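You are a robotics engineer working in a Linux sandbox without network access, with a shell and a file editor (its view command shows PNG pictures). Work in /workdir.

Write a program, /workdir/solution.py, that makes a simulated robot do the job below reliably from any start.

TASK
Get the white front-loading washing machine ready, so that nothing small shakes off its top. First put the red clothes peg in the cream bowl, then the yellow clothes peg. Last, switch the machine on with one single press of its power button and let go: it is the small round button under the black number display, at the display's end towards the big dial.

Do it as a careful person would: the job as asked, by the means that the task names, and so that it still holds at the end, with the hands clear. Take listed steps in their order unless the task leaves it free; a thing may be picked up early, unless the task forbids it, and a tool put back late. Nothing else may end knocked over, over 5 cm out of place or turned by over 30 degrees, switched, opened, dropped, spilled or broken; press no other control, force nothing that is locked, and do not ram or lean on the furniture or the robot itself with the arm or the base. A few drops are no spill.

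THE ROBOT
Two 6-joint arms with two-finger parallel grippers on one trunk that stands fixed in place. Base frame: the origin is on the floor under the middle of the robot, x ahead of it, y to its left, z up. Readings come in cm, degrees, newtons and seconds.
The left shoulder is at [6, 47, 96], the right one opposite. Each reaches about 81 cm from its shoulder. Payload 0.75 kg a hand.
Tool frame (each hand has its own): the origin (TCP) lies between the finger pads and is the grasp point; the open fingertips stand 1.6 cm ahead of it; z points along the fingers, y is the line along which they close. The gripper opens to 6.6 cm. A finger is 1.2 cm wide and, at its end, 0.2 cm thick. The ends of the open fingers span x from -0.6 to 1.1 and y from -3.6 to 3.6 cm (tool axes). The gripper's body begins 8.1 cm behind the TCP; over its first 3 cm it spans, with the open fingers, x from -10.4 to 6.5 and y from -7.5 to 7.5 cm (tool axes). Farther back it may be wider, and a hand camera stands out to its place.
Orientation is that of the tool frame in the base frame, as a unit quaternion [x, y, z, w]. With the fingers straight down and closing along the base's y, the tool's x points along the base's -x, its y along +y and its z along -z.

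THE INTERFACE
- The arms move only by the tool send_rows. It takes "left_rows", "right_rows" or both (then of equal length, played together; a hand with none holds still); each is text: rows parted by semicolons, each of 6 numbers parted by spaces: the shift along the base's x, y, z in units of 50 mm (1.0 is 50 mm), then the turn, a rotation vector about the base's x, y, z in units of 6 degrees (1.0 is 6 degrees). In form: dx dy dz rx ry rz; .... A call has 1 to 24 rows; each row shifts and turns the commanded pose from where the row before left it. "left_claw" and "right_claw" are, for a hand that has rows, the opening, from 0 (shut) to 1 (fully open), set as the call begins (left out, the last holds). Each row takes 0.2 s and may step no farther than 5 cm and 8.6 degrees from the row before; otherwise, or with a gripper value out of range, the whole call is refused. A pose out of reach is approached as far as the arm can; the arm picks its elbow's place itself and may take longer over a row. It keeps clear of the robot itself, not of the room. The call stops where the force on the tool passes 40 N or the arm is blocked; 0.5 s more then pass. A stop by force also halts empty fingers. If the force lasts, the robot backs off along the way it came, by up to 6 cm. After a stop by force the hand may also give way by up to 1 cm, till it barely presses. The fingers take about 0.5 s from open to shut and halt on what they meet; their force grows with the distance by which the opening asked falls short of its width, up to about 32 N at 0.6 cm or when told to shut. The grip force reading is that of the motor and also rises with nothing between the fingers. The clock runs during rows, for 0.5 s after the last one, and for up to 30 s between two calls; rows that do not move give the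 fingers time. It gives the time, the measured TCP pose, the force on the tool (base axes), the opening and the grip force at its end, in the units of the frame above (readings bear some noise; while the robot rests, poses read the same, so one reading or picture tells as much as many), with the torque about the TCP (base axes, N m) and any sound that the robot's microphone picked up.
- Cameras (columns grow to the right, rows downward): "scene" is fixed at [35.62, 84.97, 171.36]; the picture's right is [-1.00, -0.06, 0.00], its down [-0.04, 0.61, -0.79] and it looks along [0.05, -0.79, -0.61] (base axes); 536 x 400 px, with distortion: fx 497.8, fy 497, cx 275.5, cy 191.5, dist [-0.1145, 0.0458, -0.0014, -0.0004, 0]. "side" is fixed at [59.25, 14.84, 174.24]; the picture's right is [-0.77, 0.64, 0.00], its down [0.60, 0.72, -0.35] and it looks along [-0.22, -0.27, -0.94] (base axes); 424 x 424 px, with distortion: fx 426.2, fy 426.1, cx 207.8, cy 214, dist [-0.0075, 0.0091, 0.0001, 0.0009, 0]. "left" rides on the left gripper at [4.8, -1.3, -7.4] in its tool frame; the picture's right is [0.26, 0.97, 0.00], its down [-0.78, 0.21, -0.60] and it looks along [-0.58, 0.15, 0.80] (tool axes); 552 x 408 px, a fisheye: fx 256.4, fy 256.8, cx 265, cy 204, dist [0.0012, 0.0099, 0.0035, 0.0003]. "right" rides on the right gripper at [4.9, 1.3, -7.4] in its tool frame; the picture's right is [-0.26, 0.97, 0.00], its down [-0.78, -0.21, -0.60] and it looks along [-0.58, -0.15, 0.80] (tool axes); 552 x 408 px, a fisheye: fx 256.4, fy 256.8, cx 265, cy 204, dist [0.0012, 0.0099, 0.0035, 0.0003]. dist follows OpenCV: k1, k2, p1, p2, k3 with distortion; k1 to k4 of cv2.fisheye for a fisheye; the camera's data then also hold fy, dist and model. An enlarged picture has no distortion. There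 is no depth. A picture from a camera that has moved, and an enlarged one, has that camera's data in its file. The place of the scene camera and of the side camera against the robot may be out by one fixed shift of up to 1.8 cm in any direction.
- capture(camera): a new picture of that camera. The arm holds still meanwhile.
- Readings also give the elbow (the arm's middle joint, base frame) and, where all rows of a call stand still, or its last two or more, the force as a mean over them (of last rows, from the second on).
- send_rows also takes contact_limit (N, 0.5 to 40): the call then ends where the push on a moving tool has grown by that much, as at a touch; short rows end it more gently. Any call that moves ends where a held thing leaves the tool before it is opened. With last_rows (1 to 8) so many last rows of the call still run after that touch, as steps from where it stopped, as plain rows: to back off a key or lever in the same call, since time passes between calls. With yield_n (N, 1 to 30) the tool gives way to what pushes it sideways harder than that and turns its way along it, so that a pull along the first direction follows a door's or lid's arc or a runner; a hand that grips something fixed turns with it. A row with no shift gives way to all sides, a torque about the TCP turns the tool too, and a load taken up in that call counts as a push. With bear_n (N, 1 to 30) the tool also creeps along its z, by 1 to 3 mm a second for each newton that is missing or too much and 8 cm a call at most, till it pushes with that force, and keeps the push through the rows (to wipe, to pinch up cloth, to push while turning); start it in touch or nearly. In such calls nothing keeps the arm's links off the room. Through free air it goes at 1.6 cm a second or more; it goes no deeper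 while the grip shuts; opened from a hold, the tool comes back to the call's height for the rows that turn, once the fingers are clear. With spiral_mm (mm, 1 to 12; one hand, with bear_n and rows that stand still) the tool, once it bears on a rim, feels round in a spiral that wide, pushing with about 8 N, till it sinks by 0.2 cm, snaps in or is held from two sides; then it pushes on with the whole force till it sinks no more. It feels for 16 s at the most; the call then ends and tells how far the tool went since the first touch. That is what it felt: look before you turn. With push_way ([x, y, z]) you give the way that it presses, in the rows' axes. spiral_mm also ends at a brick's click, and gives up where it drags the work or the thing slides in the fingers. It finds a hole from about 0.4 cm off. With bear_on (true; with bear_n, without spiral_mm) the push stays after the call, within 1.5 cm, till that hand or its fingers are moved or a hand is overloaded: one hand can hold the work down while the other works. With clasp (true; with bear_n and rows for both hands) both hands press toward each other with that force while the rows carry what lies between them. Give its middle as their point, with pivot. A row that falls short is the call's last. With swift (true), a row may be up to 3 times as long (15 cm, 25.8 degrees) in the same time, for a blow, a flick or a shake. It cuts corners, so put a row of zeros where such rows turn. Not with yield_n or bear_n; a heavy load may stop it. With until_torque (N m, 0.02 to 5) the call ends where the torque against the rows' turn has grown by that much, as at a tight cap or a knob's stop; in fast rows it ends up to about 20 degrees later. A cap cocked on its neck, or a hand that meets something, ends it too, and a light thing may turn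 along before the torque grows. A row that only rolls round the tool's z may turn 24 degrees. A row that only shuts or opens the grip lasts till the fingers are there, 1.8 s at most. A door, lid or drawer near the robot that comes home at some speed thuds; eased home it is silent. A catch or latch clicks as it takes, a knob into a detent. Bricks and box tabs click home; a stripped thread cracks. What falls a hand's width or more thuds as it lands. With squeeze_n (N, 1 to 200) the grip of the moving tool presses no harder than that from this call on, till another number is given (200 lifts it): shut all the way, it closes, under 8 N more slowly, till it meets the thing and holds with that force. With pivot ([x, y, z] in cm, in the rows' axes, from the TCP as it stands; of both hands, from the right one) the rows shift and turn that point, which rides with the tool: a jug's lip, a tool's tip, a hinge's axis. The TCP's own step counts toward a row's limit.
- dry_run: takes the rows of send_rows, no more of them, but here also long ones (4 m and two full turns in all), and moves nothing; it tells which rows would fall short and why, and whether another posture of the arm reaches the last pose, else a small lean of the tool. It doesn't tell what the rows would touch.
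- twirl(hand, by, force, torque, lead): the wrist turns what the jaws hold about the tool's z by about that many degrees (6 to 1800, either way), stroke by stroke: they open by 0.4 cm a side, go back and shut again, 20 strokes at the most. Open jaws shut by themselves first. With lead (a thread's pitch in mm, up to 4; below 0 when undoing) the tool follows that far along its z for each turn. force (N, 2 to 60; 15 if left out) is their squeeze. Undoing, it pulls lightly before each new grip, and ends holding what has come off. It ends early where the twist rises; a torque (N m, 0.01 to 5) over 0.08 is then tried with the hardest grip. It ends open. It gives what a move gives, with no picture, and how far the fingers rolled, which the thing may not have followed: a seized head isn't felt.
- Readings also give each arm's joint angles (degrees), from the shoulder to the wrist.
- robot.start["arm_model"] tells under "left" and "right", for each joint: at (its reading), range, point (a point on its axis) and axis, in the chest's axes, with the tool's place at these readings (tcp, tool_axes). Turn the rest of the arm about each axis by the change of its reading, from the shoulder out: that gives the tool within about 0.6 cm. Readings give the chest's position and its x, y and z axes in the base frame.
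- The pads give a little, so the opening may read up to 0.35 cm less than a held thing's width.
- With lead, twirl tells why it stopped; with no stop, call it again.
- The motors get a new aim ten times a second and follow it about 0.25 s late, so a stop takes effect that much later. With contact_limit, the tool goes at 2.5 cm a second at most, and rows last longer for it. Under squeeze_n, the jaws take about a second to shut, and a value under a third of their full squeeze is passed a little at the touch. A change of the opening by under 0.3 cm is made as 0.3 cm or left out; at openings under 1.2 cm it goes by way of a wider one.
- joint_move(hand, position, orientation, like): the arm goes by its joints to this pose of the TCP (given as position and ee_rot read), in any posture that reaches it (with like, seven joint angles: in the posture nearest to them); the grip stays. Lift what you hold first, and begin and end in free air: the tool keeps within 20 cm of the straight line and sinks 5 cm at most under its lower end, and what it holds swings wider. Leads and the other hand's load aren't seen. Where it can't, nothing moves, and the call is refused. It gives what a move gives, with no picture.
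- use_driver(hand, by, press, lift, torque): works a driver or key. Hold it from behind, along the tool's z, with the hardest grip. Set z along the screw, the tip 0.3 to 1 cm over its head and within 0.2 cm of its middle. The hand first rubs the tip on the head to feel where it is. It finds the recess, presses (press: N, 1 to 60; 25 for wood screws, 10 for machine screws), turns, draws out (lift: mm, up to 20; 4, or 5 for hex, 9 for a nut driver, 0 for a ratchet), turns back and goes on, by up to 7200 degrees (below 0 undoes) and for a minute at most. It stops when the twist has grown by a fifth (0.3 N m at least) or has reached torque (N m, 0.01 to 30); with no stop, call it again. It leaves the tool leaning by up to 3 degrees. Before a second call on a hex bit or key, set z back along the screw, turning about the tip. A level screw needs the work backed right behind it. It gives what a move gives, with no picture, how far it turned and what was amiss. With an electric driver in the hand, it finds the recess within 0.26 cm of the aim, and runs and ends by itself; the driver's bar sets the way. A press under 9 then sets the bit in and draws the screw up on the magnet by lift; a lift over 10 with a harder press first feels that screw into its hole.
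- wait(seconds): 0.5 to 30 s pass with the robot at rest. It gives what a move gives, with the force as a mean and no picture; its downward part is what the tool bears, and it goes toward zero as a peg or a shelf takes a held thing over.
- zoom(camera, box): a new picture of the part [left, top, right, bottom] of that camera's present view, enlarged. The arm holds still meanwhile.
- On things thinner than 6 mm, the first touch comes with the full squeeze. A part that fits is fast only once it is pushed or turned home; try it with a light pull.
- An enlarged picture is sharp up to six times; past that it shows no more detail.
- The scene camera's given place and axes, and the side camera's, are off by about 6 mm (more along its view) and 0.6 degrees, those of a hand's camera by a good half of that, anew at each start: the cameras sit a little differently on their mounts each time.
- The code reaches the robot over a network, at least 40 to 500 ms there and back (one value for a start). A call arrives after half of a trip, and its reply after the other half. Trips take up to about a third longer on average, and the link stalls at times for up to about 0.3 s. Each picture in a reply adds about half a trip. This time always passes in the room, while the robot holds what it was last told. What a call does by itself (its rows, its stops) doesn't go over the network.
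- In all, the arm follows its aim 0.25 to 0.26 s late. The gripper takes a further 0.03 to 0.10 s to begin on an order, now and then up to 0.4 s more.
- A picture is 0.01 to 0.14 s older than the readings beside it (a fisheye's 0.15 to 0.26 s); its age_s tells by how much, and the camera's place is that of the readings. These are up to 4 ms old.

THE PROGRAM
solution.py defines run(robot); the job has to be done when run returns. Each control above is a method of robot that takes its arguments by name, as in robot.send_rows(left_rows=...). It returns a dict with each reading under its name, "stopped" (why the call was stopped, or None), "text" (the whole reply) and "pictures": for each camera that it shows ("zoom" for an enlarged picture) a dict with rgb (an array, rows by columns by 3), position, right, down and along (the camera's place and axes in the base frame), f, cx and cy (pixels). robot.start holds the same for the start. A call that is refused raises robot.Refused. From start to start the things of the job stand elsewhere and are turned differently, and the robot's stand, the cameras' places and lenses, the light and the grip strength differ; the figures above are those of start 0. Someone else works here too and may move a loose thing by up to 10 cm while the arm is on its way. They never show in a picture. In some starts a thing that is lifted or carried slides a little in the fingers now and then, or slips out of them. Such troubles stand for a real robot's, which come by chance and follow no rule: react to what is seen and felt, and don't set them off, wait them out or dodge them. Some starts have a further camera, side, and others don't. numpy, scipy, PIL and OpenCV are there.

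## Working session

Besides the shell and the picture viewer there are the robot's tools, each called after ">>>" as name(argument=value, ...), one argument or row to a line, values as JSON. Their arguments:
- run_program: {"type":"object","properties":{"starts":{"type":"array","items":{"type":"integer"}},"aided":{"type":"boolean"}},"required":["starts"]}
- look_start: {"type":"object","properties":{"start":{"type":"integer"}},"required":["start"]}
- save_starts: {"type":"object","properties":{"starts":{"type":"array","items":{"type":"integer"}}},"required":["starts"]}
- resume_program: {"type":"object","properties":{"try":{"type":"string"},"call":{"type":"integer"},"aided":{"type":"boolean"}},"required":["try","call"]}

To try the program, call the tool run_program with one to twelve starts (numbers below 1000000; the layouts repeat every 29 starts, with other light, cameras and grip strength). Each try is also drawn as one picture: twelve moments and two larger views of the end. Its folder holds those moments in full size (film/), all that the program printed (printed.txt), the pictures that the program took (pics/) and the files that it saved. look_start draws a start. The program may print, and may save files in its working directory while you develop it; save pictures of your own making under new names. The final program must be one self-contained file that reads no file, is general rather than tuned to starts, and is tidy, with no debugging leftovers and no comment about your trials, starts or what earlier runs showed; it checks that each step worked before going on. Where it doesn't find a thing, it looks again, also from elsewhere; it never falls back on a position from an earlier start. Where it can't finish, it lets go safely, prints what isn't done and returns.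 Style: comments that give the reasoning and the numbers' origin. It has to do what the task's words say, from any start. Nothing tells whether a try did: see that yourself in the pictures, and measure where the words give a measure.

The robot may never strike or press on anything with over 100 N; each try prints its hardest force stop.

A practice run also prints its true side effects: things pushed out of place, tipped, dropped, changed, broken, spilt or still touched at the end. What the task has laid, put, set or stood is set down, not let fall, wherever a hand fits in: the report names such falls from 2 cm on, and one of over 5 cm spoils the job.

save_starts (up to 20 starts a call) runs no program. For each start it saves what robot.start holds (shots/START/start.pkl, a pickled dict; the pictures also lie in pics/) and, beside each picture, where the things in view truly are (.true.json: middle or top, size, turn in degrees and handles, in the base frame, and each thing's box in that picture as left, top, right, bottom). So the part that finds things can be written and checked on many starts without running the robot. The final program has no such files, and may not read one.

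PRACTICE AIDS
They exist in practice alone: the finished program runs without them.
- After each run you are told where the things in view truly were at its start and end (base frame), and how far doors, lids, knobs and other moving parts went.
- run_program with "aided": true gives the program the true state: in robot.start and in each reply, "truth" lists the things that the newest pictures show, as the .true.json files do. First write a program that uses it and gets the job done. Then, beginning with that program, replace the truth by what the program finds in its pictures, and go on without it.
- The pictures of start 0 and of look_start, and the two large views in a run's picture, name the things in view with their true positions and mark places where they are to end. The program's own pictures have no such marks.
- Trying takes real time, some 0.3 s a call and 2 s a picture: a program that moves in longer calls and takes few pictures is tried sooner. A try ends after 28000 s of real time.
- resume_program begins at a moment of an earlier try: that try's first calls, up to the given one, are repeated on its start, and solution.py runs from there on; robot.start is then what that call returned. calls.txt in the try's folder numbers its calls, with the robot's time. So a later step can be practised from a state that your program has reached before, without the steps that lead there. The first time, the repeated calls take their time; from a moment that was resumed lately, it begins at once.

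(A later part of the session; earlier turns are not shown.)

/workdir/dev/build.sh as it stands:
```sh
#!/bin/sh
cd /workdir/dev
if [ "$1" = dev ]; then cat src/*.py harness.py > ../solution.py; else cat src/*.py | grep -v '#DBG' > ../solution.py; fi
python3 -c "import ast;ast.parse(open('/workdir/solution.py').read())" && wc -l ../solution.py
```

>>> run_program(
  starts=[117,120,37],
  aided=true,
)

```text
start 117: the program ran to its end; ended at 265 s after 158 calls; force stops 0; side effects: clothes peg was let fall 3 cm into its place; picture: runs/041_start117/film.png
truly, at the start (base frame, cm): clothes peg middle [58.6, -29.4, 85.5], turned 135.0 degrees; crumb bowl middle [79.6, -29.3, 88.2], turned -51.0 degrees; clothes peg middle [66.5, -16.8, 85.5], turned 42.0 degrees; washing machine power button middle [42.7, -4.5, 76.0], slid to -0.0 (shut 0.0, open 0.2); washing machine start button middle [35.3, -11.9, 76.0], slid to -0.0 (shut 0.0, open 0.2); clothes peg jaw middle [57.9, -29.8, 85.5], turned to -0.0 degrees (shut 0.0, open 14.0); right laundry drawer middle [54.4, -43.1, 129.6], slid to 0.0 (shut 0.0, open 21.8); washing machine program dial middle [53.1, 7.0, 77.6], turned to 0.0 degrees (shut 0.0, open 315.0); clothes peg jaw middle [66.1, -16.1, 85.5], turned to -0.0 degrees (shut 0.0, open 14.0)
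truly, at the end (base frame, cm): clothes peg middle [79.8, -29.2, 85.9], turned 10.0 degrees; crumb bowl middle [79.6, -29.3, 88.2], turned -51.0 degrees; clothes peg middle [79.9, -30.5, 85.8], turned 8.0 degrees; washing machine power button middle [42.7, -4.5, 76.0], slid to -0.0 (shut 0.0, open 0.2); washing machine start button middle [35.3, -11.9, 76.0], slid to -0.0 (shut 0.0, open 0.2); washing machine program dial middle [53.1, 7.0, 77.6], turned to 0.0 degrees (shut 0.0, open 315.0); right laundry drawer middle [54.4, -43.1, 129.6], slid to 0.0 (shut 0.0, open 21.8); clothes peg jaw middle [80.0, -30.1, 86.5], turned to -0.0 degrees (shut 0.0, open 14.0); clothes peg jaw middle [79.8, -28.4, 85.9], turned to -0.0 degrees (shut 0.0, open 14.0)
truly, parts that move: washing machine power button slides from 0 (shut) to 2 (open) mm: -0 at the start, -0 to 1.1 on the way, -0 at the end; washing machine start button slides from 0 (shut) to 2 (open) mm: -0 at the start, -0 to -0 on the way, -0 at the end; clothes peg jaw turns from 0 (shut) to 14 (open) degrees: -0 at the start, -0 to -0 on the way, -0 at the end; right laundry drawer slides from 0 (shut) to 218 (open) mm: 0 at the start, 0 to 0 on the way, 0 at the end; washing machine program dial turns from 0 (shut) to 315 (open) degrees: 0 at the start, 0 to 0 on the way, 0 at the end; clothes peg jaw turns from 0 (shut) to 14 (open) degrees: -0 at the start, -0 to -0 on the way, -0 at the end; clothes peg jaw turns from 0 (shut) to 14 (open) degrees: -0 at the start, -0 to -0 on the way, -0 at the end; clothes peg jaw turns from 0 (shut) to 14 (open) degrees: -0 at the start, -0 to -0 on the way, -0 at the end
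grasp r [ 58.2 -30.1] 134 [1.5, -20.0, 0.0, 0.0, 4.4] 0.0
Trying again, since there is no free way for the right hand.
in r 0.0 
in r 0.0 
grasp r [ 58.2 -30.1] 134 [0.5, 180.0, 30.0, 0.0, 3.8] 0.0
   shut 1.2 True [ 0.02 -0.12  0.11]
laid [ 58.16 -30.32] 105
grasp r [ 58.2 -30.3] 105 [1.5, -20.0, 0.0, 0.0, 4.4] 0.0
   shut 0.95 True [-0.16 -0.1   0.04]
release 4.1 tilt 60 58.8
in r 3.5 
grasp y [ 66.4 -16.8] 42 [2.4, 0.0, 40.0, 0.0, 3.8] 0.0
   shut 0.82 True [ 0.1  -0.1   0.03]
release 4.5 tilt 62 58.9
in y 0.0 [0.23 0.28 0.29]
in y 1.3 [0.21 0.28 0.31]
   dry: every row is in reach
attitude (17, 42) [-0.    0.06 -0.01  0.84 -1.43  0.19]
  CALL 153 None click
   pressed 1 0.09 [-0.69  0.08 -0.18]
lit 0.44
Both pegs are in the bowl, and the machine is on.
calls 158 views 49

start 120: the program ran to its end; ended at 194 s after 113 calls; force stops 0; side effects: none; picture: runs/041_start120/film.png
truly, at the start (base frame, cm): clothes peg middle [50.8, -22.6, 85.5], turned 38.0 degrees; crumb bowl middle [62.9, -10.5, 88.2], turned 139.0 degrees; clothes peg middle [56.0, -2.5, 85.5], turned 50.0 degrees; washing machine power button middle [35.6, -4.5, 76.0], slid to -0.0 (shut 0.0, open 0.2); clothes peg jaw middle [50.5, -21.9, 85.5], turned to -0.0 degrees (shut 0.0, open 14.0); washing machine start button middle [28.2, -11.9, 76.0], slid to -0.0 (shut 0.0, open 0.2); right laundry drawer middle [47.3, -43.1, 129.6], slid to 0.0 (shut 0.0, open 21.8); washing machine program dial middle [46.0, 7.0, 77.6], turned to 0.0 degrees (shut 0.0, open 315.0); clothes peg jaw middle [55.5, -1.9, 85.5], turned to -0.0 degrees (shut 0.0, open 14.0); washing powder box middle [68.9, 12.4, 97.5], turned -135.0 degrees
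truly, at the end (base frame, cm): clothes peg middle [58.6, -15.9, 85.9], turned 27.0 degrees; crumb bowl middle [58.4, -15.5, 88.2], turned 136.0 degrees; clothes peg middle [58.7, -15.9, 86.9], turned 27.0 degrees; washing machine power button middle [35.6, -4.5, 76.0], slid to -0.0 (shut 0.0, open 0.2); clothes peg jaw middle [58.4, -15.1, 86.9], turned to -0.0 degrees (shut 0.0, open 14.0); clothes peg jaw middle [58.4, -15.1, 85.9], turned to -0.0 degrees (shut 0.0, open 14.0); washing machine start button middle [28.2, -11.9, 76.0], slid to -0.0 (shut 0.0, open 0.2); washing machine program dial middle [46.0, 7.0, 77.6], turned to 0.0 degrees (shut 0.0, open 315.0); right laundry drawer middle [47.3, -43.1, 129.6], slid to 0.0 (shut 0.0, open 21.8); washing powder box middle [68.9, 12.4, 97.5], turned -135.0 degrees
truly, parts that move: washing machine power button slides from 0 (shut) to 2 (open) mm: -0 at the start, -0 to 1.7 on the way, -0 at the end; clothes peg jaw turns from 0 (shut) to 14 (open) degrees: -0 at the start, -0 to -0 on the way, -0 at the end; washing machine start button slides from 0 (shut) to 2 (open) mm: -0 at the start, -0 to -0 on the way, -0 at the end; right laundry drawer slides from 0 (shut) to 218 (open) mm: 0 at the start, 0 to 0 on the way, 0 at the end; washing machine program dial turns from 0 (shut) to 315 (open) degrees: 0 at the start, 0 to 0 on the way, 0 at the end; clothes peg jaw turns from 0 (shut) to 14 (open) degrees: -0 at the start, -0 to -0 on the way, -0 at the end; washing machine soap drawer slides from 0 (shut) to 200 (open) mm: 0 at the start, 0 to 0 on the way, 0 at the end; clothes peg jaw turns from 0 (shut) to 14 (open) degrees: -0 at the start, -0 to -0 on the way, -0 at the end
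bowl [ 63.44 -10.7 ] [ 58.29 -16.25] 0.43
grasp r [ 51.2 -22.2] 39 [0.5, 0.0, 30.0, 0.0, 3.8] 0.3
   shut 1.04 True [0.36 0.1  0.11]
release 1.5 tilt 26 54.5
in r 6.8 
grasp y [56.1 -2.1] 50 [0.5, 0.0, 35.0, -12.0, 3.8] 0.0
   shut 1.08 True [-0.05  0.03  0.22]
release 2.4 tilt 34 52.2
in y 9.5 [0.26 0.31 0.52]
   dry: left hand would fall short: row 1 (row 1: the arm would meet the robot's body; short by 3.4 cm and 0.0 degrees; no clear posture r
   dry: left hand would fall short: row 1 (row 1: the arm would meet the robot's body; short by 1.1 cm and 1.0 degrees; no clear posture r
   dry: every row is in reach
attitude (3, 33) [-0.   -0.14 -0.08 -2.51  1.99 -0.25]
  CALL 108 None click
   pressed 1 0.01 [-0.56 -0.24 -0.25]
lit 0.42
Both pegs are in the bowl, and the machine is on.
calls 113 views 36

start 37: the program ran to its end; ended at 201 s after 109 calls; force stops 0; side effects: none; picture: runs/041_start37/film.png
truly, at the start (base frame, cm): clothes peg middle [51.6, -24.9, 85.5], turned -131.0 degrees; crumb bowl middle [68.5, -12.9, 88.2], turned 124.0 degrees; clothes peg middle [52.8, -8.2, 85.5], turned 140.0 degrees; washing machine power button middle [39.2, -8.0, 76.0], slid to -0.0 (shut 0.0, open 0.2); clothes peg jaw middle [52.1, -25.6, 85.5], turned to -0.0 degrees (shut 0.0, open 14.0); clothes peg jaw middle [52.2, -8.7, 85.5], turned to -0.0 degrees (shut 0.0, open 14.0); washing machine start button middle [31.7, -15.5, 76.0], slid to -0.0 (shut 0.0, open 0.2); washing machine program dial middle [49.5, 3.5, 77.6], turned to 0.0 degrees (shut 0.0, open 315.0); right laundry drawer middle [50.8, -46.6, 129.6], slid to 0.0 (shut 0.0, open 21.8)
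truly, at the end (base frame, cm): clothes peg middle [68.3, -12.9, 85.9], turned -146.0 degrees; crumb bowl middle [68.5, -12.9, 88.2], turned 124.0 degrees; clothes peg middle [68.9, -12.2, 86.9], turned -146.0 degrees; washing machine power button middle [39.2, -8.0, 76.0], slid to -0.0 (shut 0.0, open 0.2); washing machine start button middle [31.7, -15.5, 76.0], slid to -0.0 (shut 0.0, open 0.2); washing machine program dial middle [49.5, 3.5, 77.6], turned to 0.0 degrees (shut 0.0, open 315.0); clothes peg jaw middle [68.6, -13.7, 85.9], turned to -0.0 degrees (shut 0.0, open 14.0); clothes peg jaw middle [69.3, -12.9, 87.0], turned to -0.0 degrees (shut 0.0, open 14.0); right laundry drawer middle [50.8, -46.6, 129.6], slid to 0.0 (shut 0.0, open 21.8)
truly, parts that move: washing machine power button slides from 0 (shut) to 2 (open) mm: -0 at the start, -0 to 1.1 on the way, -0 at the end; clothes peg jaw turns from 0 (shut) to 14 (open) degrees: -0 at the start, -0 to -0 on the way, -0 at the end; clothes peg jaw turns from 0 (shut) to 14 (open) degrees: -0 at the start, -0 to -0 on the way, -0 at the end; washing machine start button slides from 0 (shut) to 2 (open) mm: -0 at the start, -0 to -0 on the way, -0 at the end; washing machine program dial turns from 0 (shut) to 315 (open) degrees: 0 at the start, 0 to 0 on the way, 0 at the end; right laundry drawer slides from 0 (shut) to 218 (open) mm: 0 at the start, 0 to 0 on the way, 0 at the end; washing machine soap drawer slides from 0 (shut) to 200 (open) mm: 0 at the start, 0 to 0 on the way, 0 at the end; clothes peg jaw turns from 0 (shut) to 14 (open) degrees: 2.5 at the start, 2.5 to 2.5 on the way, 2.5 at the end
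grasp r [ 52.1 -25.7] -132 [0.5, 180.0, 30.0, 0.0, 3.8] 0.0
   shut 1.12 True [0.12 0.   0.16]
release 3.2 tilt 44 58.9
in r 4.8 
grasp y [52.9 -8.9] 140 [0.5, 195.0, 35.0, 0.0, 4.2] 0.0
   shut 1.1 True [0.16 0.16 0.15]
release 3.2 tilt 44 58.7
in y 8.1 [0.22 0.28 0.49]
   dry: every row is in reach
attitude (17, 42) [-0.    0.42 -0.04  3.45 -1.14  2.4 ]
  CALL 104 None click
   pressed 1 0.04 [-0.77  0.12 -0.12]
lit 0.38
Both pegs are in the bowl, and the machine is on.
calls 109 views 34
```

```bash
cd /workdir; dev/build.sh; grep -c "DBG\|HOOK" solution.py; awk 'length>110{print NR": "length}' solution.py; rm -rf /tmp/src_final2; cp -r dev/src /tmp/src_final2; cp solution.py /tmp/final2.py
```

```text
1470 ../solution.py
0
```

>>> run_program(
  starts=[122,123,124,125,126,127,128,129,130,131,132,133],
)

```text
start 122: the program ran to its end; ended at 156 s after 109 calls; force stops 0; side effects: clothes peg was let fall 3 cm into its place; picture: runs/042_start122/film.png
truly, at the start (base frame, cm): clothes peg middle [45.9, -10.8, 85.5], turned -125.0 degrees; crumb bowl middle [64.7, -4.4, 88.2], turned -118.0 degrees; clothes peg middle [46.9, 1.2, 85.5], turned 8.0 degrees; washing machine power button middle [39.2, -1.0, 76.0], slid to -0.0 (shut 0.0, open 0.2); clothes peg jaw middle [46.5, -11.4, 85.5], turned to -0.0 degrees (shut 0.0, open 14.0); clothes peg jaw middle [47.0, 2.0, 85.5], turned to -0.0 degrees (shut 0.0, open 14.0); washing machine start button middle [31.7, -8.4, 76.0], slid to -0.0 (shut 0.0, open 0.2); washing machine program dial middle [49.5, 10.6, 77.6], turned to 0.0 degrees (shut 0.0, open 315.0); washing powder box middle [64.5, 17.5, 97.5], turned -135.0 degrees; right laundry drawer middle [50.8, -39.5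, 129.6], slid to 0.0 (shut 0.0, open 21.8)
truly, at the end (base frame, cm): clothes peg middle [64.4, -4.4, 85.9], turned -140.0 degrees; crumb bowl middle [64.7, -4.5, 88.2], turned -119.0 degrees; clothes peg middle [65.2, -6.1, 86.0], turned 30.0 degrees; washing machine power button middle [39.2, -1.0, 76.0], slid to -0.0 (shut 0.0, open 0.2); washing machine start button middle [31.7, -8.4, 76.0], slid to -0.0 (shut 0.0, open 0.2); washing machine program dial middle [49.5, 10.6, 77.6], turned to 0.0 degrees (shut 0.0, open 315.0); right laundry drawer middle [50.8, -39.5, 129.6], slid to 0.0 (shut 0.0, open 21.8); clothes peg jaw middle [65.4, -5.9, 86.8], turned to -0.0 degrees (shut 0.0, open 14.0); clothes peg jaw middle [64.8, -5.1, 85.9], turned to -0.0 degrees (shut 0.0, open 14.0); washing powder box middle [64.5, 17.5, 97.5], turned -135.0 degrees
truly, parts that move: washing machine power button slides from 0 (shut) to 2 (open) mm: -0 at the start, -0 to 1.7 on the way, -0 at the end; clothes peg jaw turns from 0 (shut) to 14 (open) degrees: -0 at the start, -0 to -0 on the way, -0 at the end; clothes peg jaw turns from 0 (shut) to 14 (open) degrees: -0 at the start, -0 to -0 on the way, -0 at the end; washing machine start button slides from 0 (shut) to 2 (open) mm: -0 at the start, -0 to -0 on the way, -0 at the end; washing machine program dial turns from 0 (shut) to 315 (open) degrees: 0 at the start, 0 to 0 on the way, 0 at the end; right laundry drawer slides from 0 (shut) to 218 (open) mm: 0 at the start, 0 to 0 on the way, 0 at the end; washing machine soap drawer slides from 0 (shut) to 200 (open) mm: 0 at the start, 0 to 0 on the way, 0 at the end; clothes peg jaw turns from 0 (shut) to 14 (open) degrees: -0 at the start, -0 to -0 on the way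, -0 at the end
Both pegs are in the bowl, and the machine is on.

start 123: the program ran to its end; ended at 183 s after 110 calls; force stops 0; side effects: none; picture: runs/042_start123/film.png
truly, at the start (base frame, cm): clothes peg middle [52.3, -28.8, 85.5], turned -57.0 degrees; crumb bowl middle [66.7, -22.7, 88.2], turned 44.0 degrees; clothes peg middle [56.4, -15.9, 85.5], turned -124.0 degrees; washing machine power button middle [39.2, -1.0, 76.0], slid to -0.0 (shut 0.0, open 0.2); right laundry drawer middle [50.8, -39.5, 129.6], slid to 0.0 (shut 0.0, open 21.8); clothes peg jaw middle [53.0, -28.4, 85.5], turned to -0.0 degrees (shut 0.0, open 14.0); clothes peg jaw middle [57.0, -16.5, 85.5], turned to -0.0 degrees (shut 0.0, open 14.0); washing machine start button middle [31.7, -8.4, 76.0], slid to -0.0 (shut 0.0, open 0.2); washing machine program dial middle [49.5, 10.6, 77.6], turned to 0.0 degrees (shut 0.0, open 315.0)
truly, at the end (base frame, cm): clothes peg middle [66.8, -23.2, 86.0], turned 22.0 degrees; crumb bowl middle [66.7, -22.7, 88.2], turned 44.0 degrees; clothes peg middle [66.8, -21.5, 86.7], turned -158.0 degrees; washing machine power button middle [39.2, -1.0, 76.0], slid to -0.0 (shut 0.0, open 0.2); washing machine start button middle [31.7, -8.4, 76.0], slid to -0.0 (shut 0.0, open 0.2); clothes peg jaw middle [67.0, -22.3, 87.0], turned to -0.0 degrees (shut 0.0, open 14.0); clothes peg jaw middle [66.7, -22.4, 85.9], turned to -0.0 degrees (shut 0.0, open 14.0); washing machine program dial middle [49.5, 10.6, 77.6], turned to 0.0 degrees (shut 0.0, open 315.0); right laundry drawer middle [50.8, -39.5, 129.6], slid to 0.0 (shut 0.0, open 21.8)
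truly, parts that move: washing machine power button slides from 0 (shut) to 2 (open) mm: -0 at the start, -0 to 1.7 on the way, -0 at the end; right laundry drawer slides from 0 (shut) to 218 (open) mm: 0 at the start, 0 to 0 on the way, 0 at the end; clothes peg jaw turns from 0 (shut) to 14 (open) degrees: -0 at the start, -0 to -0 on the way, -0 at the end; clothes peg jaw turns from 0 (shut) to 14 (open) degrees: -0 at the start, -0 to -0 on the way, -0 at the end; washing machine start button slides from 0 (shut) to 2 (open) mm: -0 at the start, -0 to -0 on the way, -0 at the end; washing machine program dial turns from 0 (shut) to 315 (open) degrees: 0 at the start, 0 to 0 on the way, 0 at the end; clothes peg jaw turns from 0 (shut) to 14 (open) degrees: -0 at the start, -0 to -0 on the way, -0 at the end; clothes peg jaw turns from 0 (shut) to 14 (open) degrees: -0 at the start, -0 to -0 on the way, -0 at the end
Both pegs are in the bowl, and the machine is on.

start 124: the program ran to its end; ended at 166 s after 110 calls; force stops 0; side effects: clothes peg was let fall 2 cm into its place; picture: runs/042_start124/film.png
truly, at the start (base frame, cm): clothes peg middle [51.6, -24.9, 85.5], turned -131.0 degrees; crumb bowl middle [68.5, -12.9, 88.2], turned 124.0 degrees; clothes peg middle [52.8, -8.2, 85.5], turned 140.0 degrees; washing machine power button middle [39.2, -8.0, 76.0], slid to -0.0 (shut 0.0, open 0.2); clothes peg jaw middle [52.1, -25.6, 85.5], turned to -0.0 degrees (shut 0.0, open 14.0); right laundry drawer middle [50.8, -46.6, 129.6], slid to 0.0 (shut 0.0, open 21.8); clothes peg jaw middle [52.2, -8.7, 85.5], turned to -0.0 degrees (shut 0.0, open 14.0); washing machine start button middle [31.7, -15.5, 76.0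], slid to -0.0 (shut 0.0, open 0.2); washing machine program dial middle [49.5, 3.5, 77.6], turned to 0.0 degrees (shut 0.0, open 315.0)
truly, at the end (base frame, cm): clothes peg middle [63.5, -4.8, 85.9], turned -137.0 degrees; crumb bowl middle [64.1, -5.2, 88.2], turned 124.0 degrees; clothes peg middle [65.2, -6.1, 86.7], turned -135.0 degrees; washing machine power button middle [39.2, -8.0, 76.0], slid to -0.0 (shut 0.0, open 0.2); washing machine start button middle [31.7, -15.5, 76.0], slid to -0.0 (shut 0.0, open 0.2); washing machine program dial middle [49.5, 3.5, 77.6], turned to 0.0 degrees (shut 0.0, open 315.0); right laundry drawer middle [50.8, -46.6, 129.6], slid to 0.0 (shut 0.0, open 21.8); clothes peg jaw middle [64.0, -5.5, 85.9], turned to -0.0 degrees (shut 0.0, open 14.0); clothes peg jaw middle [65.1, -6.1, 85.9], turned to -0.0 degrees (shut 0.0, open 14.0)
truly, parts that move: washing machine power button slides from 0 (shut) to 2 (open) mm: -0 at the start, -0 to 1.7 on the way, -0 at the end; clothes peg jaw turns from 0 (shut) to 14 (open) degrees: -0 at the start, -0 to -0 on the way, -0 at the end; right laundry drawer slides from 0 (shut) to 218 (open) mm: 0 at the start, 0 to 0 on the way, 0 at the end; clothes peg jaw turns from 0 (shut) to 14 (open) degrees: -0 at the start, -0 to -0 on the way, -0 at the end; washing machine start button slides from 0 (shut) to 2 (open) mm: -0 at the start, -0 to -0 on the way, -0 at the end; washing machine program dial turns from 0 (shut) to 315 (open) degrees: 0 at the start, 0 to 0 on the way, 0 at the end; washing machine soap drawer slides from 0 (shut) to 200 (open) mm: 0 at the start, 0 to 0 on the way, 0 at the end; clothes peg jaw turns from 0 (shut) to 14 (open) degrees: 0.7 at the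 start, 0.7 to 0.7 on the way, 0.7 at the end
Both pegs are in the bowl, and the machine is on.

start 125: the program ran to its end; ended at 177 s after 104 calls; force stops 0; side effects: clothes peg was let fall 2 cm into its place; picture: runs/042_start125/film.png
truly, at the start (base frame, cm): clothes peg middle [55.8, -25.5, 85.5], turned 20.0 degrees; crumb bowl middle [70.1, -13.4, 88.2], turned -35.0 degrees; clothes peg middle [59.7, -3.8, 85.5], turned 52.0 degrees; washing machine power button middle [39.2, -8.0, 76.0], slid to -0.0 (shut 0.0, open 0.2); clothes peg jaw middle [55.7, -24.7, 85.5], turned to -0.0 degrees (shut 0.0, open 14.0); right laundry drawer middle [50.8, -46.6, 129.6], slid to 0.0 (shut 0.0, open 21.8); washing machine start button middle [31.7, -15.5, 76.0], slid to -0.0 (shut 0.0, open 0.2); washing machine program dial middle [49.5, 3.5, 77.6], turned to 0.0 degrees (shut 0.0, open 315.0); clothes peg jaw middle [59.1, -3.1, 85.5], turned to -0.0 degrees (shut 0.0, open 14.0)
truly, at the end (base frame, cm): clothes peg middle [70.0, -13.2, 85.9], turned 21.0 degrees; crumb bowl middle [70.1, -13.4, 88.2], turned -35.0 degrees; clothes peg middle [70.4, -14.2, 85.6], turned 21.0 degrees; washing machine power button middle [39.2, -8.0, 76.0], slid to -0.0 (shut 0.0, open 0.2); washing machine start button middle [31.7, -15.5, 76.0], slid to -0.0 (shut 0.0, open 0.2); washing machine program dial middle [49.5, 3.5, 77.6], turned to 0.0 degrees (shut 0.0, open 315.0); right laundry drawer middle [50.8, -46.6, 129.6], slid to 0.0 (shut 0.0, open 21.8); clothes peg jaw middle [70.5, -14.1, 86.4], turned to -0.0 degrees (shut 0.0, open 14.0); clothes peg jaw middle [69.8, -12.4, 85.9], turned to -0.0 degrees (shut 0.0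, open 14.0)
truly, parts that move: washing machine power button slides from 0 (shut) to 2 (open) mm: -0 at the start, -0 to 2 on the way, -0 at the end; clothes peg jaw turns from 0 (shut) to 14 (open) degrees: -0 at the start, -0 to -0 on the way, -0 at the end; right laundry drawer slides from 0 (shut) to 218 (open) mm: 0 at the start, 0 to 0 on the way, 0 at the end; washing machine start button slides from 0 (shut) to 2 (open) mm: -0 at the start, -0 to -0 on the way, -0 at the end; washing machine program dial turns from 0 (shut) to 315 (open) degrees: 0 at the start, 0 to 0 on the way, 0 at the end; clothes peg jaw turns from 0 (shut) to 14 (open) degrees: -0 at the start, -0 to -0 on the way, -0 at the end; washing machine soap drawer slides from 0 (shut) to 200 (open) mm: 0 at the start, 0 to 0 on the way, 0 at the end; clothes peg jaw turns from 0 (shut) to 14 (open) degrees: -0 at the start, -0 to -0 on the way, -0 at the end
Both pegs are in the bowl, and the machine is on.

start 126: the program ran to its end; ended at 183 s after 115 calls; force stops 0; side effects: clothes peg was let fall 4 cm into its place; picture: runs/042_start126/film.png
truly, at the start (base frame, cm): clothes peg middle [52.7, -20.9, 85.5], turned 131.0 degrees; crumb bowl middle [72.2, -16.5, 88.2], turned 73.0 degrees; clothes peg middle [56.5, -7.5, 85.5], turned -74.0 degrees; washing machine power button middle [39.2, -1.0, 76.0], slid to -0.0 (shut 0.0, open 0.2); right laundry drawer middle [50.8, -39.5, 129.6], slid to 0.0 (shut 0.0, open 21.8); clothes peg jaw middle [52.0, -21.3, 85.5], turned to -0.0 degrees (shut 0.0, open 14.0); washing machine start button middle [31.7, -8.4, 76.0], slid to -0.0 (shut 0.0, open 0.2); washing machine program dial middle [49.5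, 10.6, 77.6], turned to 0.0 degrees (shut 0.0, open 315.0); clothes peg jaw middle [57.4, -7.4, 85.5], turned to -0.0 degrees (shut 0.0, open 14.0)
truly, at the end (base frame, cm): clothes peg middle [72.5, -17.2, 85.9], turned 28.0 degrees; crumb bowl middle [72.2, -16.5, 88.2], turned 73.0 degrees; clothes peg middle [71.8, -15.7, 85.6], turned -155.0 degrees; washing machine power button middle [39.2, -1.0, 76.0], slid to -0.0 (shut 0.0, open 0.2); washing machine start button middle [31.7, -8.4, 76.0], slid to -0.0 (shut 0.0, open 0.2); washing machine program dial middle [49.5, 10.6, 77.6], turned to 0.0 degrees (shut 0.0, open 315.0); right laundry drawer middle [50.8, -39.5, 129.6], slid to 0.0 (shut 0.0, open 21.8); clothes peg jaw middle [71.6, -15.8, 86.4], turned to -0.0 degrees (shut 0.0, open 14.0); clothes peg jaw middle [72.3, -16.4, 85.9], turned to -0.0 degrees (shut 0.0, open 14.0)
truly, parts that move: washing machine power button slides from 0 (shut) to 2 (open) mm: -0 at the start, -0 to 1.4 on the way, -0 at the end; right laundry drawer slides from 0 (shut) to 218 (open) mm: 0 at the start, 0 to 0 on the way, 0 at the end; clothes peg jaw turns from 0 (shut) to 14 (open) degrees: -0 at the start, -0 to -0 on the way, -0 at the end; washing machine start button slides from 0 (shut) to 2 (open) mm: -0 at the start, -0 to -0 on the way, -0 at the end; washing machine program dial turns from 0 (shut) to 315 (open) degrees: 0 at the start, 0 to 0 on the way, 0 at the end; clothes peg jaw turns from 0 (shut) to 14 (open) degrees: -0 at the start, -0 to -0 on the way, -0 at the end; washing machine soap drawer slides from 0 (shut) to 200 (open) mm: 0 at the start, 0 to 0 on the way, 0 at the end; clothes peg jaw turns from 0 (shut) to 14 (open) degrees: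 -0 at the start, -0 to -0 on the way, -0 at the end
Both pegs are in the bowl, and the machine is on.

start 127: the program ran to its end; ended at 183 s after 112 calls; force stops 0; side effects: none; picture: runs/042_start127/film.png
truly, at the start (base frame, cm): clothes peg middle [54.5, -21.0, 85.5], turned -59.0 degrees; crumb bowl middle [62.1, -4.2, 88.2], turned 151.0 degrees; clothes peg middle [50.1, 3.6, 85.5], turned -58.0 degrees; washing machine power button middle [39.2, -1.0, 76.0], slid to -0.0 (shut 0.0, open 0.2); right laundry drawer middle [50.8, -39.5, 129.6], slid to 0.0 (shut 0.0, open 21.8); clothes peg jaw middle [50.9, 3.9, 85.5], turned to -0.0 degrees (shut 0.0, open 14.0); clothes peg jaw middle [55.3, -20.6, 85.5], turned to -0.0 degrees (shut 0.0, open 14.0); washing machine start button middle [31.7, -8.4, 76.0], slid to -0.0 (shut 0.0, open 0.2); washing machine program dial middle [49.5, 10.6, 77.6], turned to 0.0 degrees (shut 0.0, open 315.0); washing powder box middle [64.2, 17.8, 97.5], turned -135.0 degrees
truly, at the end (base frame, cm): clothes peg middle [62.5, -4.7, 85.9], turned 40.0 degrees; crumb bowl middle [62.1, -4.2, 88.2], turned 151.0 degrees; clothes peg middle [62.6, -3.8, 86.9], turned -139.0 degrees; washing machine power button middle [39.2, -1.0, 76.0], slid to -0.0 (shut 0.0, open 0.2); washing machine start button middle [31.7, -8.4, 76.0], slid to -0.0 (shut 0.0, open 0.2); washing machine program dial middle [49.5, 10.6, 77.6], turned to 0.0 degrees (shut 0.0, open 315.0); right laundry drawer middle [50.8, -39.5, 129.6], slid to 0.0 (shut 0.0, open 21.8); clothes peg jaw middle [63.0, -4.5, 87.0], turned to -0.0 degrees (shut 0.0, open 14.0); clothes peg jaw middle [62.1, -4.0, 85.9], turned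 to -0.0 degrees (shut 0.0, open 14.0); washing powder box middle [64.2, 17.8, 97.5], turned -135.0 degrees
truly, parts that move: washing machine power button slides from 0 (shut) to 2 (open) mm: -0 at the start, -0 to 1.4 on the way, -0 at the end; right laundry drawer slides from 0 (shut) to 218 (open) mm: 0 at the start, 0 to 0 on the way, 0 at the end; clothes peg jaw turns from 0 (shut) to 14 (open) degrees: -0 at the start, -0 to -0 on the way, -0 at the end; clothes peg jaw turns from 0 (shut) to 14 (open) degrees: -0 at the start, -0 to -0 on the way, -0 at the end; washing machine start button slides from 0 (shut) to 2 (open) mm: -0 at the start, -0 to -0 on the way, -0 at the end; washing machine program dial turns from 0 (shut) to 315 (open) degrees: 0 at the start, 0 to 0 on the way, 0 at the end; washing machine soap drawer slides from 0 (shut) to 200 (open) mm: 0 at the start, 0 to 0 on the way, 0 at the end; clothes peg jaw turns from 0 (shut) to 14 (open) degrees: -0 at the start, -0 to -0 on the way, -0 at the end
Both pegs are in the bowl, and the machine is on.

start 128: the program ran to its end; ended at 170 s after 111 calls; force stops 1, the hardest at 40 N; side effects: none; picture: runs/042_start128/film.png
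truly, at the start (base frame, cm): clothes peg middle [52.0, -28.2, 85.5], turned 149.0 degrees; crumb bowl middle [71.0, -15.5, 88.2], turned 125.0 degrees; clothes peg middle [61.2, 3.6, 85.5], turned 57.0 degrees; washing machine power button middle [39.2, -1.0, 76.0], slid to -0.0 (shut 0.0, open 0.2); washing machine start button middle [31.7, -8.4, 76.0], slid to -0.0 (shut 0.0, open 0.2); washing machine program dial middle [49.5, 10.6, 77.6], turned to 0.0 degrees (shut 0.0, open 315.0); clothes peg jaw middle [60.6, 4.1, 85.5], turned to -0.0 degrees (shut 0.0, open 14.0)
truly, at the end (base frame, cm): clothes peg middle [70.8, -15.2, 85.9], turned -149.0 degrees; crumb bowl middle [71.0, -15.5, 88.2], turned 125.0 degrees; clothes peg middle [71.7, -15.6, 86.9], turned 24.0 degrees; washing machine power button middle [39.2, -1.0, 76.0], slid to -0.0 (shut 0.0, open 0.2); washing machine start button middle [31.7, -8.4, 76.0], slid to -0.0 (shut 0.0, open 0.2); right laundry drawer middle [50.8, -39.5, 129.6], slid to 0.0 (shut 0.0, open 21.8); washing machine program dial middle [49.5, 10.6, 77.6], turned to 0.0 degrees (shut 0.0, open 315.0); clothes peg jaw middle [71.1, -16.0, 85.9], turned to -0.0 degrees (shut 0.0, open 14.0); clothes peg jaw middle [71.5, -14.8, 87.0], turned to -0.0 degrees (shut 0.0, open 14.0)
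truly, parts that move: washing machine power button slides from 0 (shut) to 2 (open) mm: -0 at the start, -0 to 2 on the way, -0 at the end; washing machine start button slides from 0 (shut) to 2 (open) mm: -0 at the start, -0 to -0 on the way, -0 at the end; washing machine program dial turns from 0 (shut) to 315 (open) degrees: 0 at the start, 0 to 0 on the way, 0 at the end; clothes peg jaw turns from 0 (shut) to 14 (open) degrees: -0 at the start, -0 to -0 on the way, -0 at the end; right laundry drawer slides from 0 (shut) to 218 (open) mm: 0 at the start, 0 to 0 on the way, 0 at the end; clothes peg jaw turns from 0 (shut) to 14 (open) degrees: -0 at the start, -0 to -0 on the way, -0 at the end; clothes peg jaw turns from 0 (shut) to 14 (open) degrees: -0 at the start, -0 to -0 on the way, -0 at the end; washing machine soap drawer slides from 0 (shut) to 200 (open) mm: 0 at the start, 0 to 0 on the way, 0 at the end
Both pegs are in the bowl, and the machine is on.

start 129: the program ran to its end; ended at 159 s after 111 calls; force stops 0; side effects: none; picture: runs/042_start129/film.png
truly, at the start (base frame, cm): clothes peg middle [50.0, -20.1, 85.5], turned 38.0 degrees; crumb bowl middle [68.9, -15.6, 88.2], turned 153.0 degrees; clothes peg middle [60.3, -2.1, 85.5], turned 42.0 degrees; washing machine power button middle [39.2, -1.0, 76.0], slid to -0.0 (shut 0.0, open 0.2); clothes peg jaw middle [49.6, -19.4, 85.5], turned to -0.0 degrees (shut 0.0, open 14.0); washing machine start button middle [31.7, -8.4, 76.0], slid to -0.0 (shut 0.0, open 0.2); right laundry drawer middle [50.8, -39.5, 129.6], slid to 0.0 (shut 0.0, open 21.8); washing machine program dial middle [49.5, 10.6, 77.6], turned to 0.0 degrees (shut 0.0, open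 315.0); clothes peg jaw middle [59.9, -1.4, 85.5], turned to -0.0 degrees (shut 0.0, open 14.0)
truly, at the end (base frame, cm): clothes peg middle [69.3, -16.3, 86.0], turned 24.0 degrees; crumb bowl middle [68.9, -15.6, 88.2], turned 153.0 degrees; clothes peg middle [69.0, -16.0, 87.0], turned 25.0 degrees; washing machine power button middle [39.2, -1.0, 76.0], slid to -0.0 (shut 0.0, open 0.2); washing machine start button middle [31.7, -8.4, 76.0], slid to -0.0 (shut 0.0, open 0.2); washing machine program dial middle [49.5, 10.6, 77.6], turned to 0.0 degrees (shut 0.0, open 315.0); right laundry drawer middle [50.8, -39.5, 129.6], slid to 0.0 (shut 0.0, open 21.8); clothes peg jaw middle [68.8, -15.2, 86.9], turned to -0.0 degrees (shut 0.0, open 14.0); clothes peg jaw middle [69.1, -15.5, 85.9], turned to -0.0 degrees (shut 0.0, open 14.0)
truly, parts that move: washing machine power button slides from 0 (shut) to 2 (open) mm: -0 at the start, -0 to 2 on the way, -0 at the end; clothes peg jaw turns from 0 (shut) to 14 (open) degrees: -0 at the start, -0 to -0 on the way, -0 at the end; washing machine start button slides from 0 (shut) to 2 (open) mm: -0 at the start, -0 to -0 on the way, -0 at the end; right laundry drawer slides from 0 (shut) to 218 (open) mm: 0 at the start, 0 to 0 on the way, 0 at the end; washing machine program dial turns from 0 (shut) to 315 (open) degrees: 0 at the start, 0 to 0 on the way, 0 at the end; clothes peg jaw turns from 0 (shut) to 14 (open) degrees: -0 at the start, -0 to -0 on the way, -0 at the end; washing machine soap drawer slides from 0 (shut) to 200 (open) mm: 0 at the start, 0 to 0 on the way, 0 at the end; clothes peg jaw turns from 0 (shut) to 14 (open) degrees: -0 at the start, -0 to -0 on the way, -0 at the end
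Both pegs are in the bowl, and the machine is on.

start 130: the program ran to its end; ended at 212 s after 116 calls; force stops 0; side effects: clothes peg was let fall 2 cm into its place; picture: runs/042_start130/film.png
truly, at the start (base frame, cm): clothes peg middle [47.3, -26.5, 85.5], turned 103.0 degrees; crumb bowl middle [72.8, -22.0, 88.2], turned -58.0 degrees; clothes peg middle [49.5, -20.6, 85.5], turned -62.0 degrees; washing machine power button middle [39.2, -1.0, 76.0], slid to -0.0 (shut 0.0, open 0.2); clothes peg jaw middle [46.5, -26.6, 85.5], turned to -0.0 degrees (shut 0.0, open 14.0); right laundry drawer middle [50.8, -39.5, 129.6], slid to 0.0 (shut 0.0, open 21.8); clothes peg jaw middle [50.3, -20.3, 85.5], turned to -0.0 degrees (shut 0.0, open 14.0); washing machine start button middle [31.7, -8.4, 76.0], slid to -0.0 (shut 0.0, open 0.2); washing machine program dial middle [49.5, 10.6, 77.6], turned to 0.0 degrees (shut 0.0, open 315.0)
truly, at the end (base frame, cm): clothes peg middle [72.8, -22.2, 85.9], turned 27.0 degrees; crumb bowl middle [72.8, -22.0, 88.2], turned -58.0 degrees; clothes peg middle [73.5, -23.1, 85.8], turned 29.0 degrees; washing machine power button middle [39.2, -1.0, 76.0], slid to -0.0 (shut 0.0, open 0.2); washing machine start button middle [31.7, -8.4, 76.0], slid to -0.0 (shut 0.0, open 0.2); washing machine program dial middle [49.5, 10.6, 77.6], turned to 0.0 degrees (shut 0.0, open 315.0); right laundry drawer middle [50.8, -39.5, 129.6], slid to 0.0 (shut 0.0, open 21.8); clothes peg jaw middle [72.6, -21.4, 85.9], turned to -0.0 degrees (shut 0.0, open 14.0); clothes peg jaw middle [73.4, -22.7, 86.5], turned to -0.0 degrees (shut 0.0, open 14.0)
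truly, parts that move: washing machine power button slides from 0 (shut) to 2 (open) mm: -0 at the start, -0 to 0.8 on the way, -0 at the end; clothes peg jaw turns from 0 (shut) to 14 (open) degrees: -0 at the start, -0 to -0 on the way, -0 at the end; right laundry drawer slides from 0 (shut) to 218 (open) mm: 0 at the start, 0 to 0 on the way, 0 at the end; clothes peg jaw turns from 0 (shut) to 14 (open) degrees: -0 at the start, -0 to -0 on the way, -0 at the end; washing machine start button slides from 0 (shut) to 2 (open) mm: -0 at the start, -0 to -0 on the way, -0 at the end; washing machine program dial turns from 0 (shut) to 315 (open) degrees: 0 at the start, 0 to 0 on the way, 0 at the end; clothes peg jaw turns from 0 (shut) to 14 (open) degrees: -0 at the start, -0 to -0 on the way, -0 at the end; clothes peg jaw turns from 0 (shut) to 14 (open) degrees: -0 at the start, -0 to -0 on the way, -0 at the end
Both pegs are in the bowl, and the machine is on.

start 131: the program ran to its end; ended at 340 s after 184 calls; force stops 0; side effects: none; picture: runs/042_start131/film.png
truly, at the start (base frame, cm): clothes peg middle [55.8, -24.5, 85.5], turned -127.0 degrees; crumb bowl middle [74.1, -16.5, 88.2], turned 72.0 degrees; clothes peg middle [60.9, -8.3, 85.5], turned 160.0 degrees; washing machine power button middle [39.2, -1.0, 76.0], slid to -0.0 (shut 0.0, open 0.2); washing machine start button middle [31.7, -8.4, 76.0], slid to -0.0 (shut 0.0, open 0.2); washing machine program dial middle [49.5, 10.6, 77.6], turned to 0.0 degrees (shut 0.0, open 315.0); clothes peg jaw middle [60.5, -9.0, 85.5], turned to -0.0 degrees (shut 0.0, open 14.0)
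truly, at the end (base frame, cm): clothes peg middle [74.5, -17.3, 85.9], turned 25.0 degrees; crumb bowl middle [74.1, -16.5, 88.2], turned 72.0 degrees; clothes peg middle [74.0, -15.7, 86.5], turned 18.0 degrees; washing machine power button middle [39.2, -1.0, 76.0], slid to -0.0 (shut 0.0, open 0.2); washing machine start button middle [31.7, -8.4, 76.0], slid to -0.0 (shut 0.0, open 0.2); washing machine program dial middle [49.5, 10.6, 77.6], turned to 0.0 degrees (shut 0.0, open 315.0); right laundry drawer middle [50.8, -39.5, 129.6], slid to 0.0 (shut 0.0, open 21.8); clothes peg jaw middle [74.9, -17.9, 86.3], turned to -0.0 degrees (shut 0.0, open 14.0); clothes peg jaw middle [74.1, -15.8, 85.6], turned to -0.0 degrees (shut 0.0, open 14.0)
truly, parts that move: washing machine power button slides from 0 (shut) to 2 (open) mm: -0 at the start, -0 to 0.8 on the way, -0 at the end; washing machine start button slides from 0 (shut) to 2 (open) mm: -0 at the start, -0 to -0 on the way, -0 at the end; washing machine program dial turns from 0 (shut) to 315 (open) degrees: 0 at the start, 0 to 0 on the way, 0 at the end; clothes peg jaw turns from 0 (shut) to 14 (open) degrees: -0 at the start, -0 to -0 on the way, -0 at the end; clothes peg jaw turns from 0 (shut) to 14 (open) degrees: -0 at the start, -0 to -0 on the way, -0 at the end; right laundry drawer slides from 0 (shut) to 218 (open) mm: 0 at the start, 0 to 0 on the way, 0 at the end; clothes peg jaw turns from 0 (shut) to 14 (open) degrees: -0 at the start, -0 to -0 on the way, -0 at the end; washing machine soap drawer slides from 0 (shut) to 200 (open) mm: 0 at the start, 0 to 0 on the way, 0 at the end
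Both pegs are in the bowl, and the machine is on.

start 132: the program ran to its end; ended at 257 s after 151 calls; force stops 1, the hardest at 40 N; side effects: clothes peg was let fall 3 cm into its place; clothes peg was let fall 3 cm into its place; picture: runs/042_start132/film.png
truly, at the start (base frame, cm): clothes peg middle [46.6, -26.8, 85.5], turned 93.0 degrees; crumb bowl middle [69.1, -21.6, 88.2], turned 138.0 degrees; clothes peg middle [61.2, -7.6, 85.5], turned 42.0 degrees; washing machine power button middle [39.2, -1.0, 76.0], slid to -0.0 (shut 0.0, open 0.2); clothes peg jaw middle [45.8, -26.8, 85.5], turned to -0.0 degrees (shut 0.0, open 14.0); right laundry drawer middle [50.8, -39.5, 129.6], slid to 0.0 (shut 0.0, open 21.8); washing machine start button middle [31.7, -8.4, 76.0], slid to -0.0 (shut 0.0, open 0.2); washing machine program dial middle [49.5, 10.6, 77.6], turned to 0.0 degrees (shut 0.0, open 315.0); clothes peg jaw middle [60.8, -6.9, 85.5], turned to -0.0 degrees (shut 0.0, open 14.0)
truly, at the end (base frame, cm): clothes peg middle [78.7, -22.0, 85.9], turned 14.0 degrees; crumb bowl middle [78.7, -22.0, 88.2], turned 130.0 degrees; clothes peg middle [79.1, -22.9, 85.8], turned 18.0 degrees; washing machine power button middle [39.2, -1.0, 76.0], slid to -0.0 (shut 0.0, open 0.2); washing machine start button middle [31.7, -8.4, 76.0], slid to -0.0 (shut 0.0, open 0.2); washing machine program dial middle [49.5, 10.6, 77.6], turned to 0.0 degrees (shut 0.0, open 315.0); right laundry drawer middle [50.8, -39.5, 129.6], slid to 0.0 (shut 0.0, open 21.8); clothes peg jaw middle [78.6, -21.2, 85.9], turned to -0.0 degrees (shut 0.0, open 14.0); clothes peg jaw middle [79.2, -22.6, 86.6], turned to -0.0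 degrees (shut 0.0, open 14.0)
truly, parts that move: washing machine power button slides from 0 (shut) to 2 (open) mm: -0 at the start, -0 to 0.9 on the way, -0 at the end; clothes peg jaw turns from 0 (shut) to 14 (open) degrees: -0 at the start, -0 to -0 on the way, -0 at the end; right laundry drawer slides from 0 (shut) to 218 (open) mm: 0 at the start, 0 to 0 on the way, 0 at the end; washing machine start button slides from 0 (shut) to 2 (open) mm: -0 at the start, -0 to -0 on the way, -0 at the end; washing machine program dial turns from 0 (shut) to 315 (open) degrees: 0 at the start, 0 to 0 on the way, 0 at the end; clothes peg jaw turns from 0 (shut) to 14 (open) degrees: -0 at the start, -0 to -0 on the way, -0 at the end; clothes peg jaw turns from 0 (shut) to 14 (open) degrees: -0 at the start, -0 to -0 on the way, -0 at the end; clothes peg jaw turns from 0 (shut) to 14 (open) degrees: -0 at the start, -0 to -0 on the way, -0 at the end
Both pegs are in the bowl, and the machine is on.

start 133: the program ran to its end; ended at 369 s after 188 calls; force stops 0; side effects: clothes peg was let fall 3 cm into its place; picture: runs/042_start133/film.png
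truly, at the start (base frame, cm): clothes peg middle [53.5, -16.7, 85.5], turned -107.0 degrees; crumb bowl middle [75.0, -17.6, 88.2], turned -83.0 degrees; clothes peg middle [57.7, -8.8, 85.5], turned 76.0 degrees; washing machine power button middle [39.2, -1.0, 76.0], slid to -0.0 (shut 0.0, open 0.2); washing machine start button middle [31.7, -8.4, 76.0], slid to -0.0 (shut 0.0, open 0.2); clothes peg jaw middle [54.2, -17.1, 85.5], turned to -0.0 degrees (shut 0.0, open 14.0); washing machine program dial middle [49.5, 10.6, 77.6], turned to 0.0 degrees (shut 0.0, open 315.0); clothes peg jaw middle [56.9, -8.5, 85.5], turned to -0.0 degrees (shut 0.0, open 14.0); right laundry drawer middle [50.8, -39.5, 129.6], slid to 0.0 (shut 0.0, open 21.8)
truly, at the end (base frame, cm): clothes peg middle [79.3, -20.7, 85.9], turned 7.0 degrees; crumb bowl middle [79.2, -21.1, 88.2], turned -82.0 degrees; clothes peg middle [79.4, -22.0, 85.9], turned 13.0 degrees; washing machine power button middle [39.2, -1.0, 76.0], slid to -0.0 (shut 0.0, open 0.2); washing machine start button middle [31.7, -8.4, 76.0], slid to -0.0 (shut 0.0, open 0.2); washing machine program dial middle [49.5, 10.6, 77.6], turned to 0.0 degrees (shut 0.0, open 315.0); right laundry drawer middle [50.8, -39.5, 129.6], slid to 0.0 (shut 0.0, open 21.8); clothes peg jaw middle [79.7, -22.6, 86.3], turned to -0.0 degrees (shut 0.0, open 14.0)
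truly, parts that move: washing machine power button slides from 0 (shut) to 2 (open) mm: -0 at the start, -0 to 1.6 on the way, -0 at the end; washing machine start button slides from 0 (shut) to 2 (open) mm: -0 at the start, -0 to -0 on the way, -0 at the end; clothes peg jaw turns from 0 (shut) to 14 (open) degrees: -0 at the start, -0 to -0 on the way, -0 at the end; washing machine program dial turns from 0 (shut) to 315 (open) degrees: 0 at the start, 0 to 0 on the way, 0 at the end; clothes peg jaw turns from 0 (shut) to 14 (open) degrees: -0 at the start, -0 to -0 on the way, -0 at the end; right laundry drawer slides from 0 (shut) to 218 (open) mm: 0 at the start, 0 to 0 on the way, 0 at the end; washing machine soap drawer slides from 0 (shut) to 200 (open) mm: 0 at the start, 0 to 0 on the way, 0 at the end; clothes peg jaw turns from 0 (shut) to 14 (open) degrees: -0 at the start, -0 to -0 on the way, -0 at the end
Both pegs are in the bowl, and the machine is on.
```

```bash
cd /workdir; cat > /tmp/ends.py <<'E'
import sys,glob
from PIL import Image,ImageDraw
runs=sorted(glob.glob(f'/workdir/runs/{sys.argv[1]}_*'))
w,h=200,150
m=Image.new('RGB',(6*w,h*((len(runs)+2)//3)))
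for i,r in enumerate(runs):
    a=Image.open(sorted(glob.glob(r+'/pics/*_right.png'))[-1]).crop((100,0,452,264)).rotate(180).resize((w,h))
    b=Image.open(sorted(glob.glob(r+'/pics/*_zoom.png'))[-1]).rotate(180).resize((w,h))
    ImageDraw.Draw(a).text((3,3),r.split('start')[-1],fill=(0,255,255))
    m.paste(a,((i%3)*2*w,(i//3)*h));m.paste(b,((i%3)*2*w+w,(i//3)*h))
m.save('/tmp/a.png')
E
python3 /tmp/ends.py 042; for s in 128 132; do grep -v "s send_rows$\|s capture$\|s zoom$" runs/042_start$s/calls.txt | head -5; done
```

```text
93 139.2 s dry_run
130 219.7 s dry_run
```

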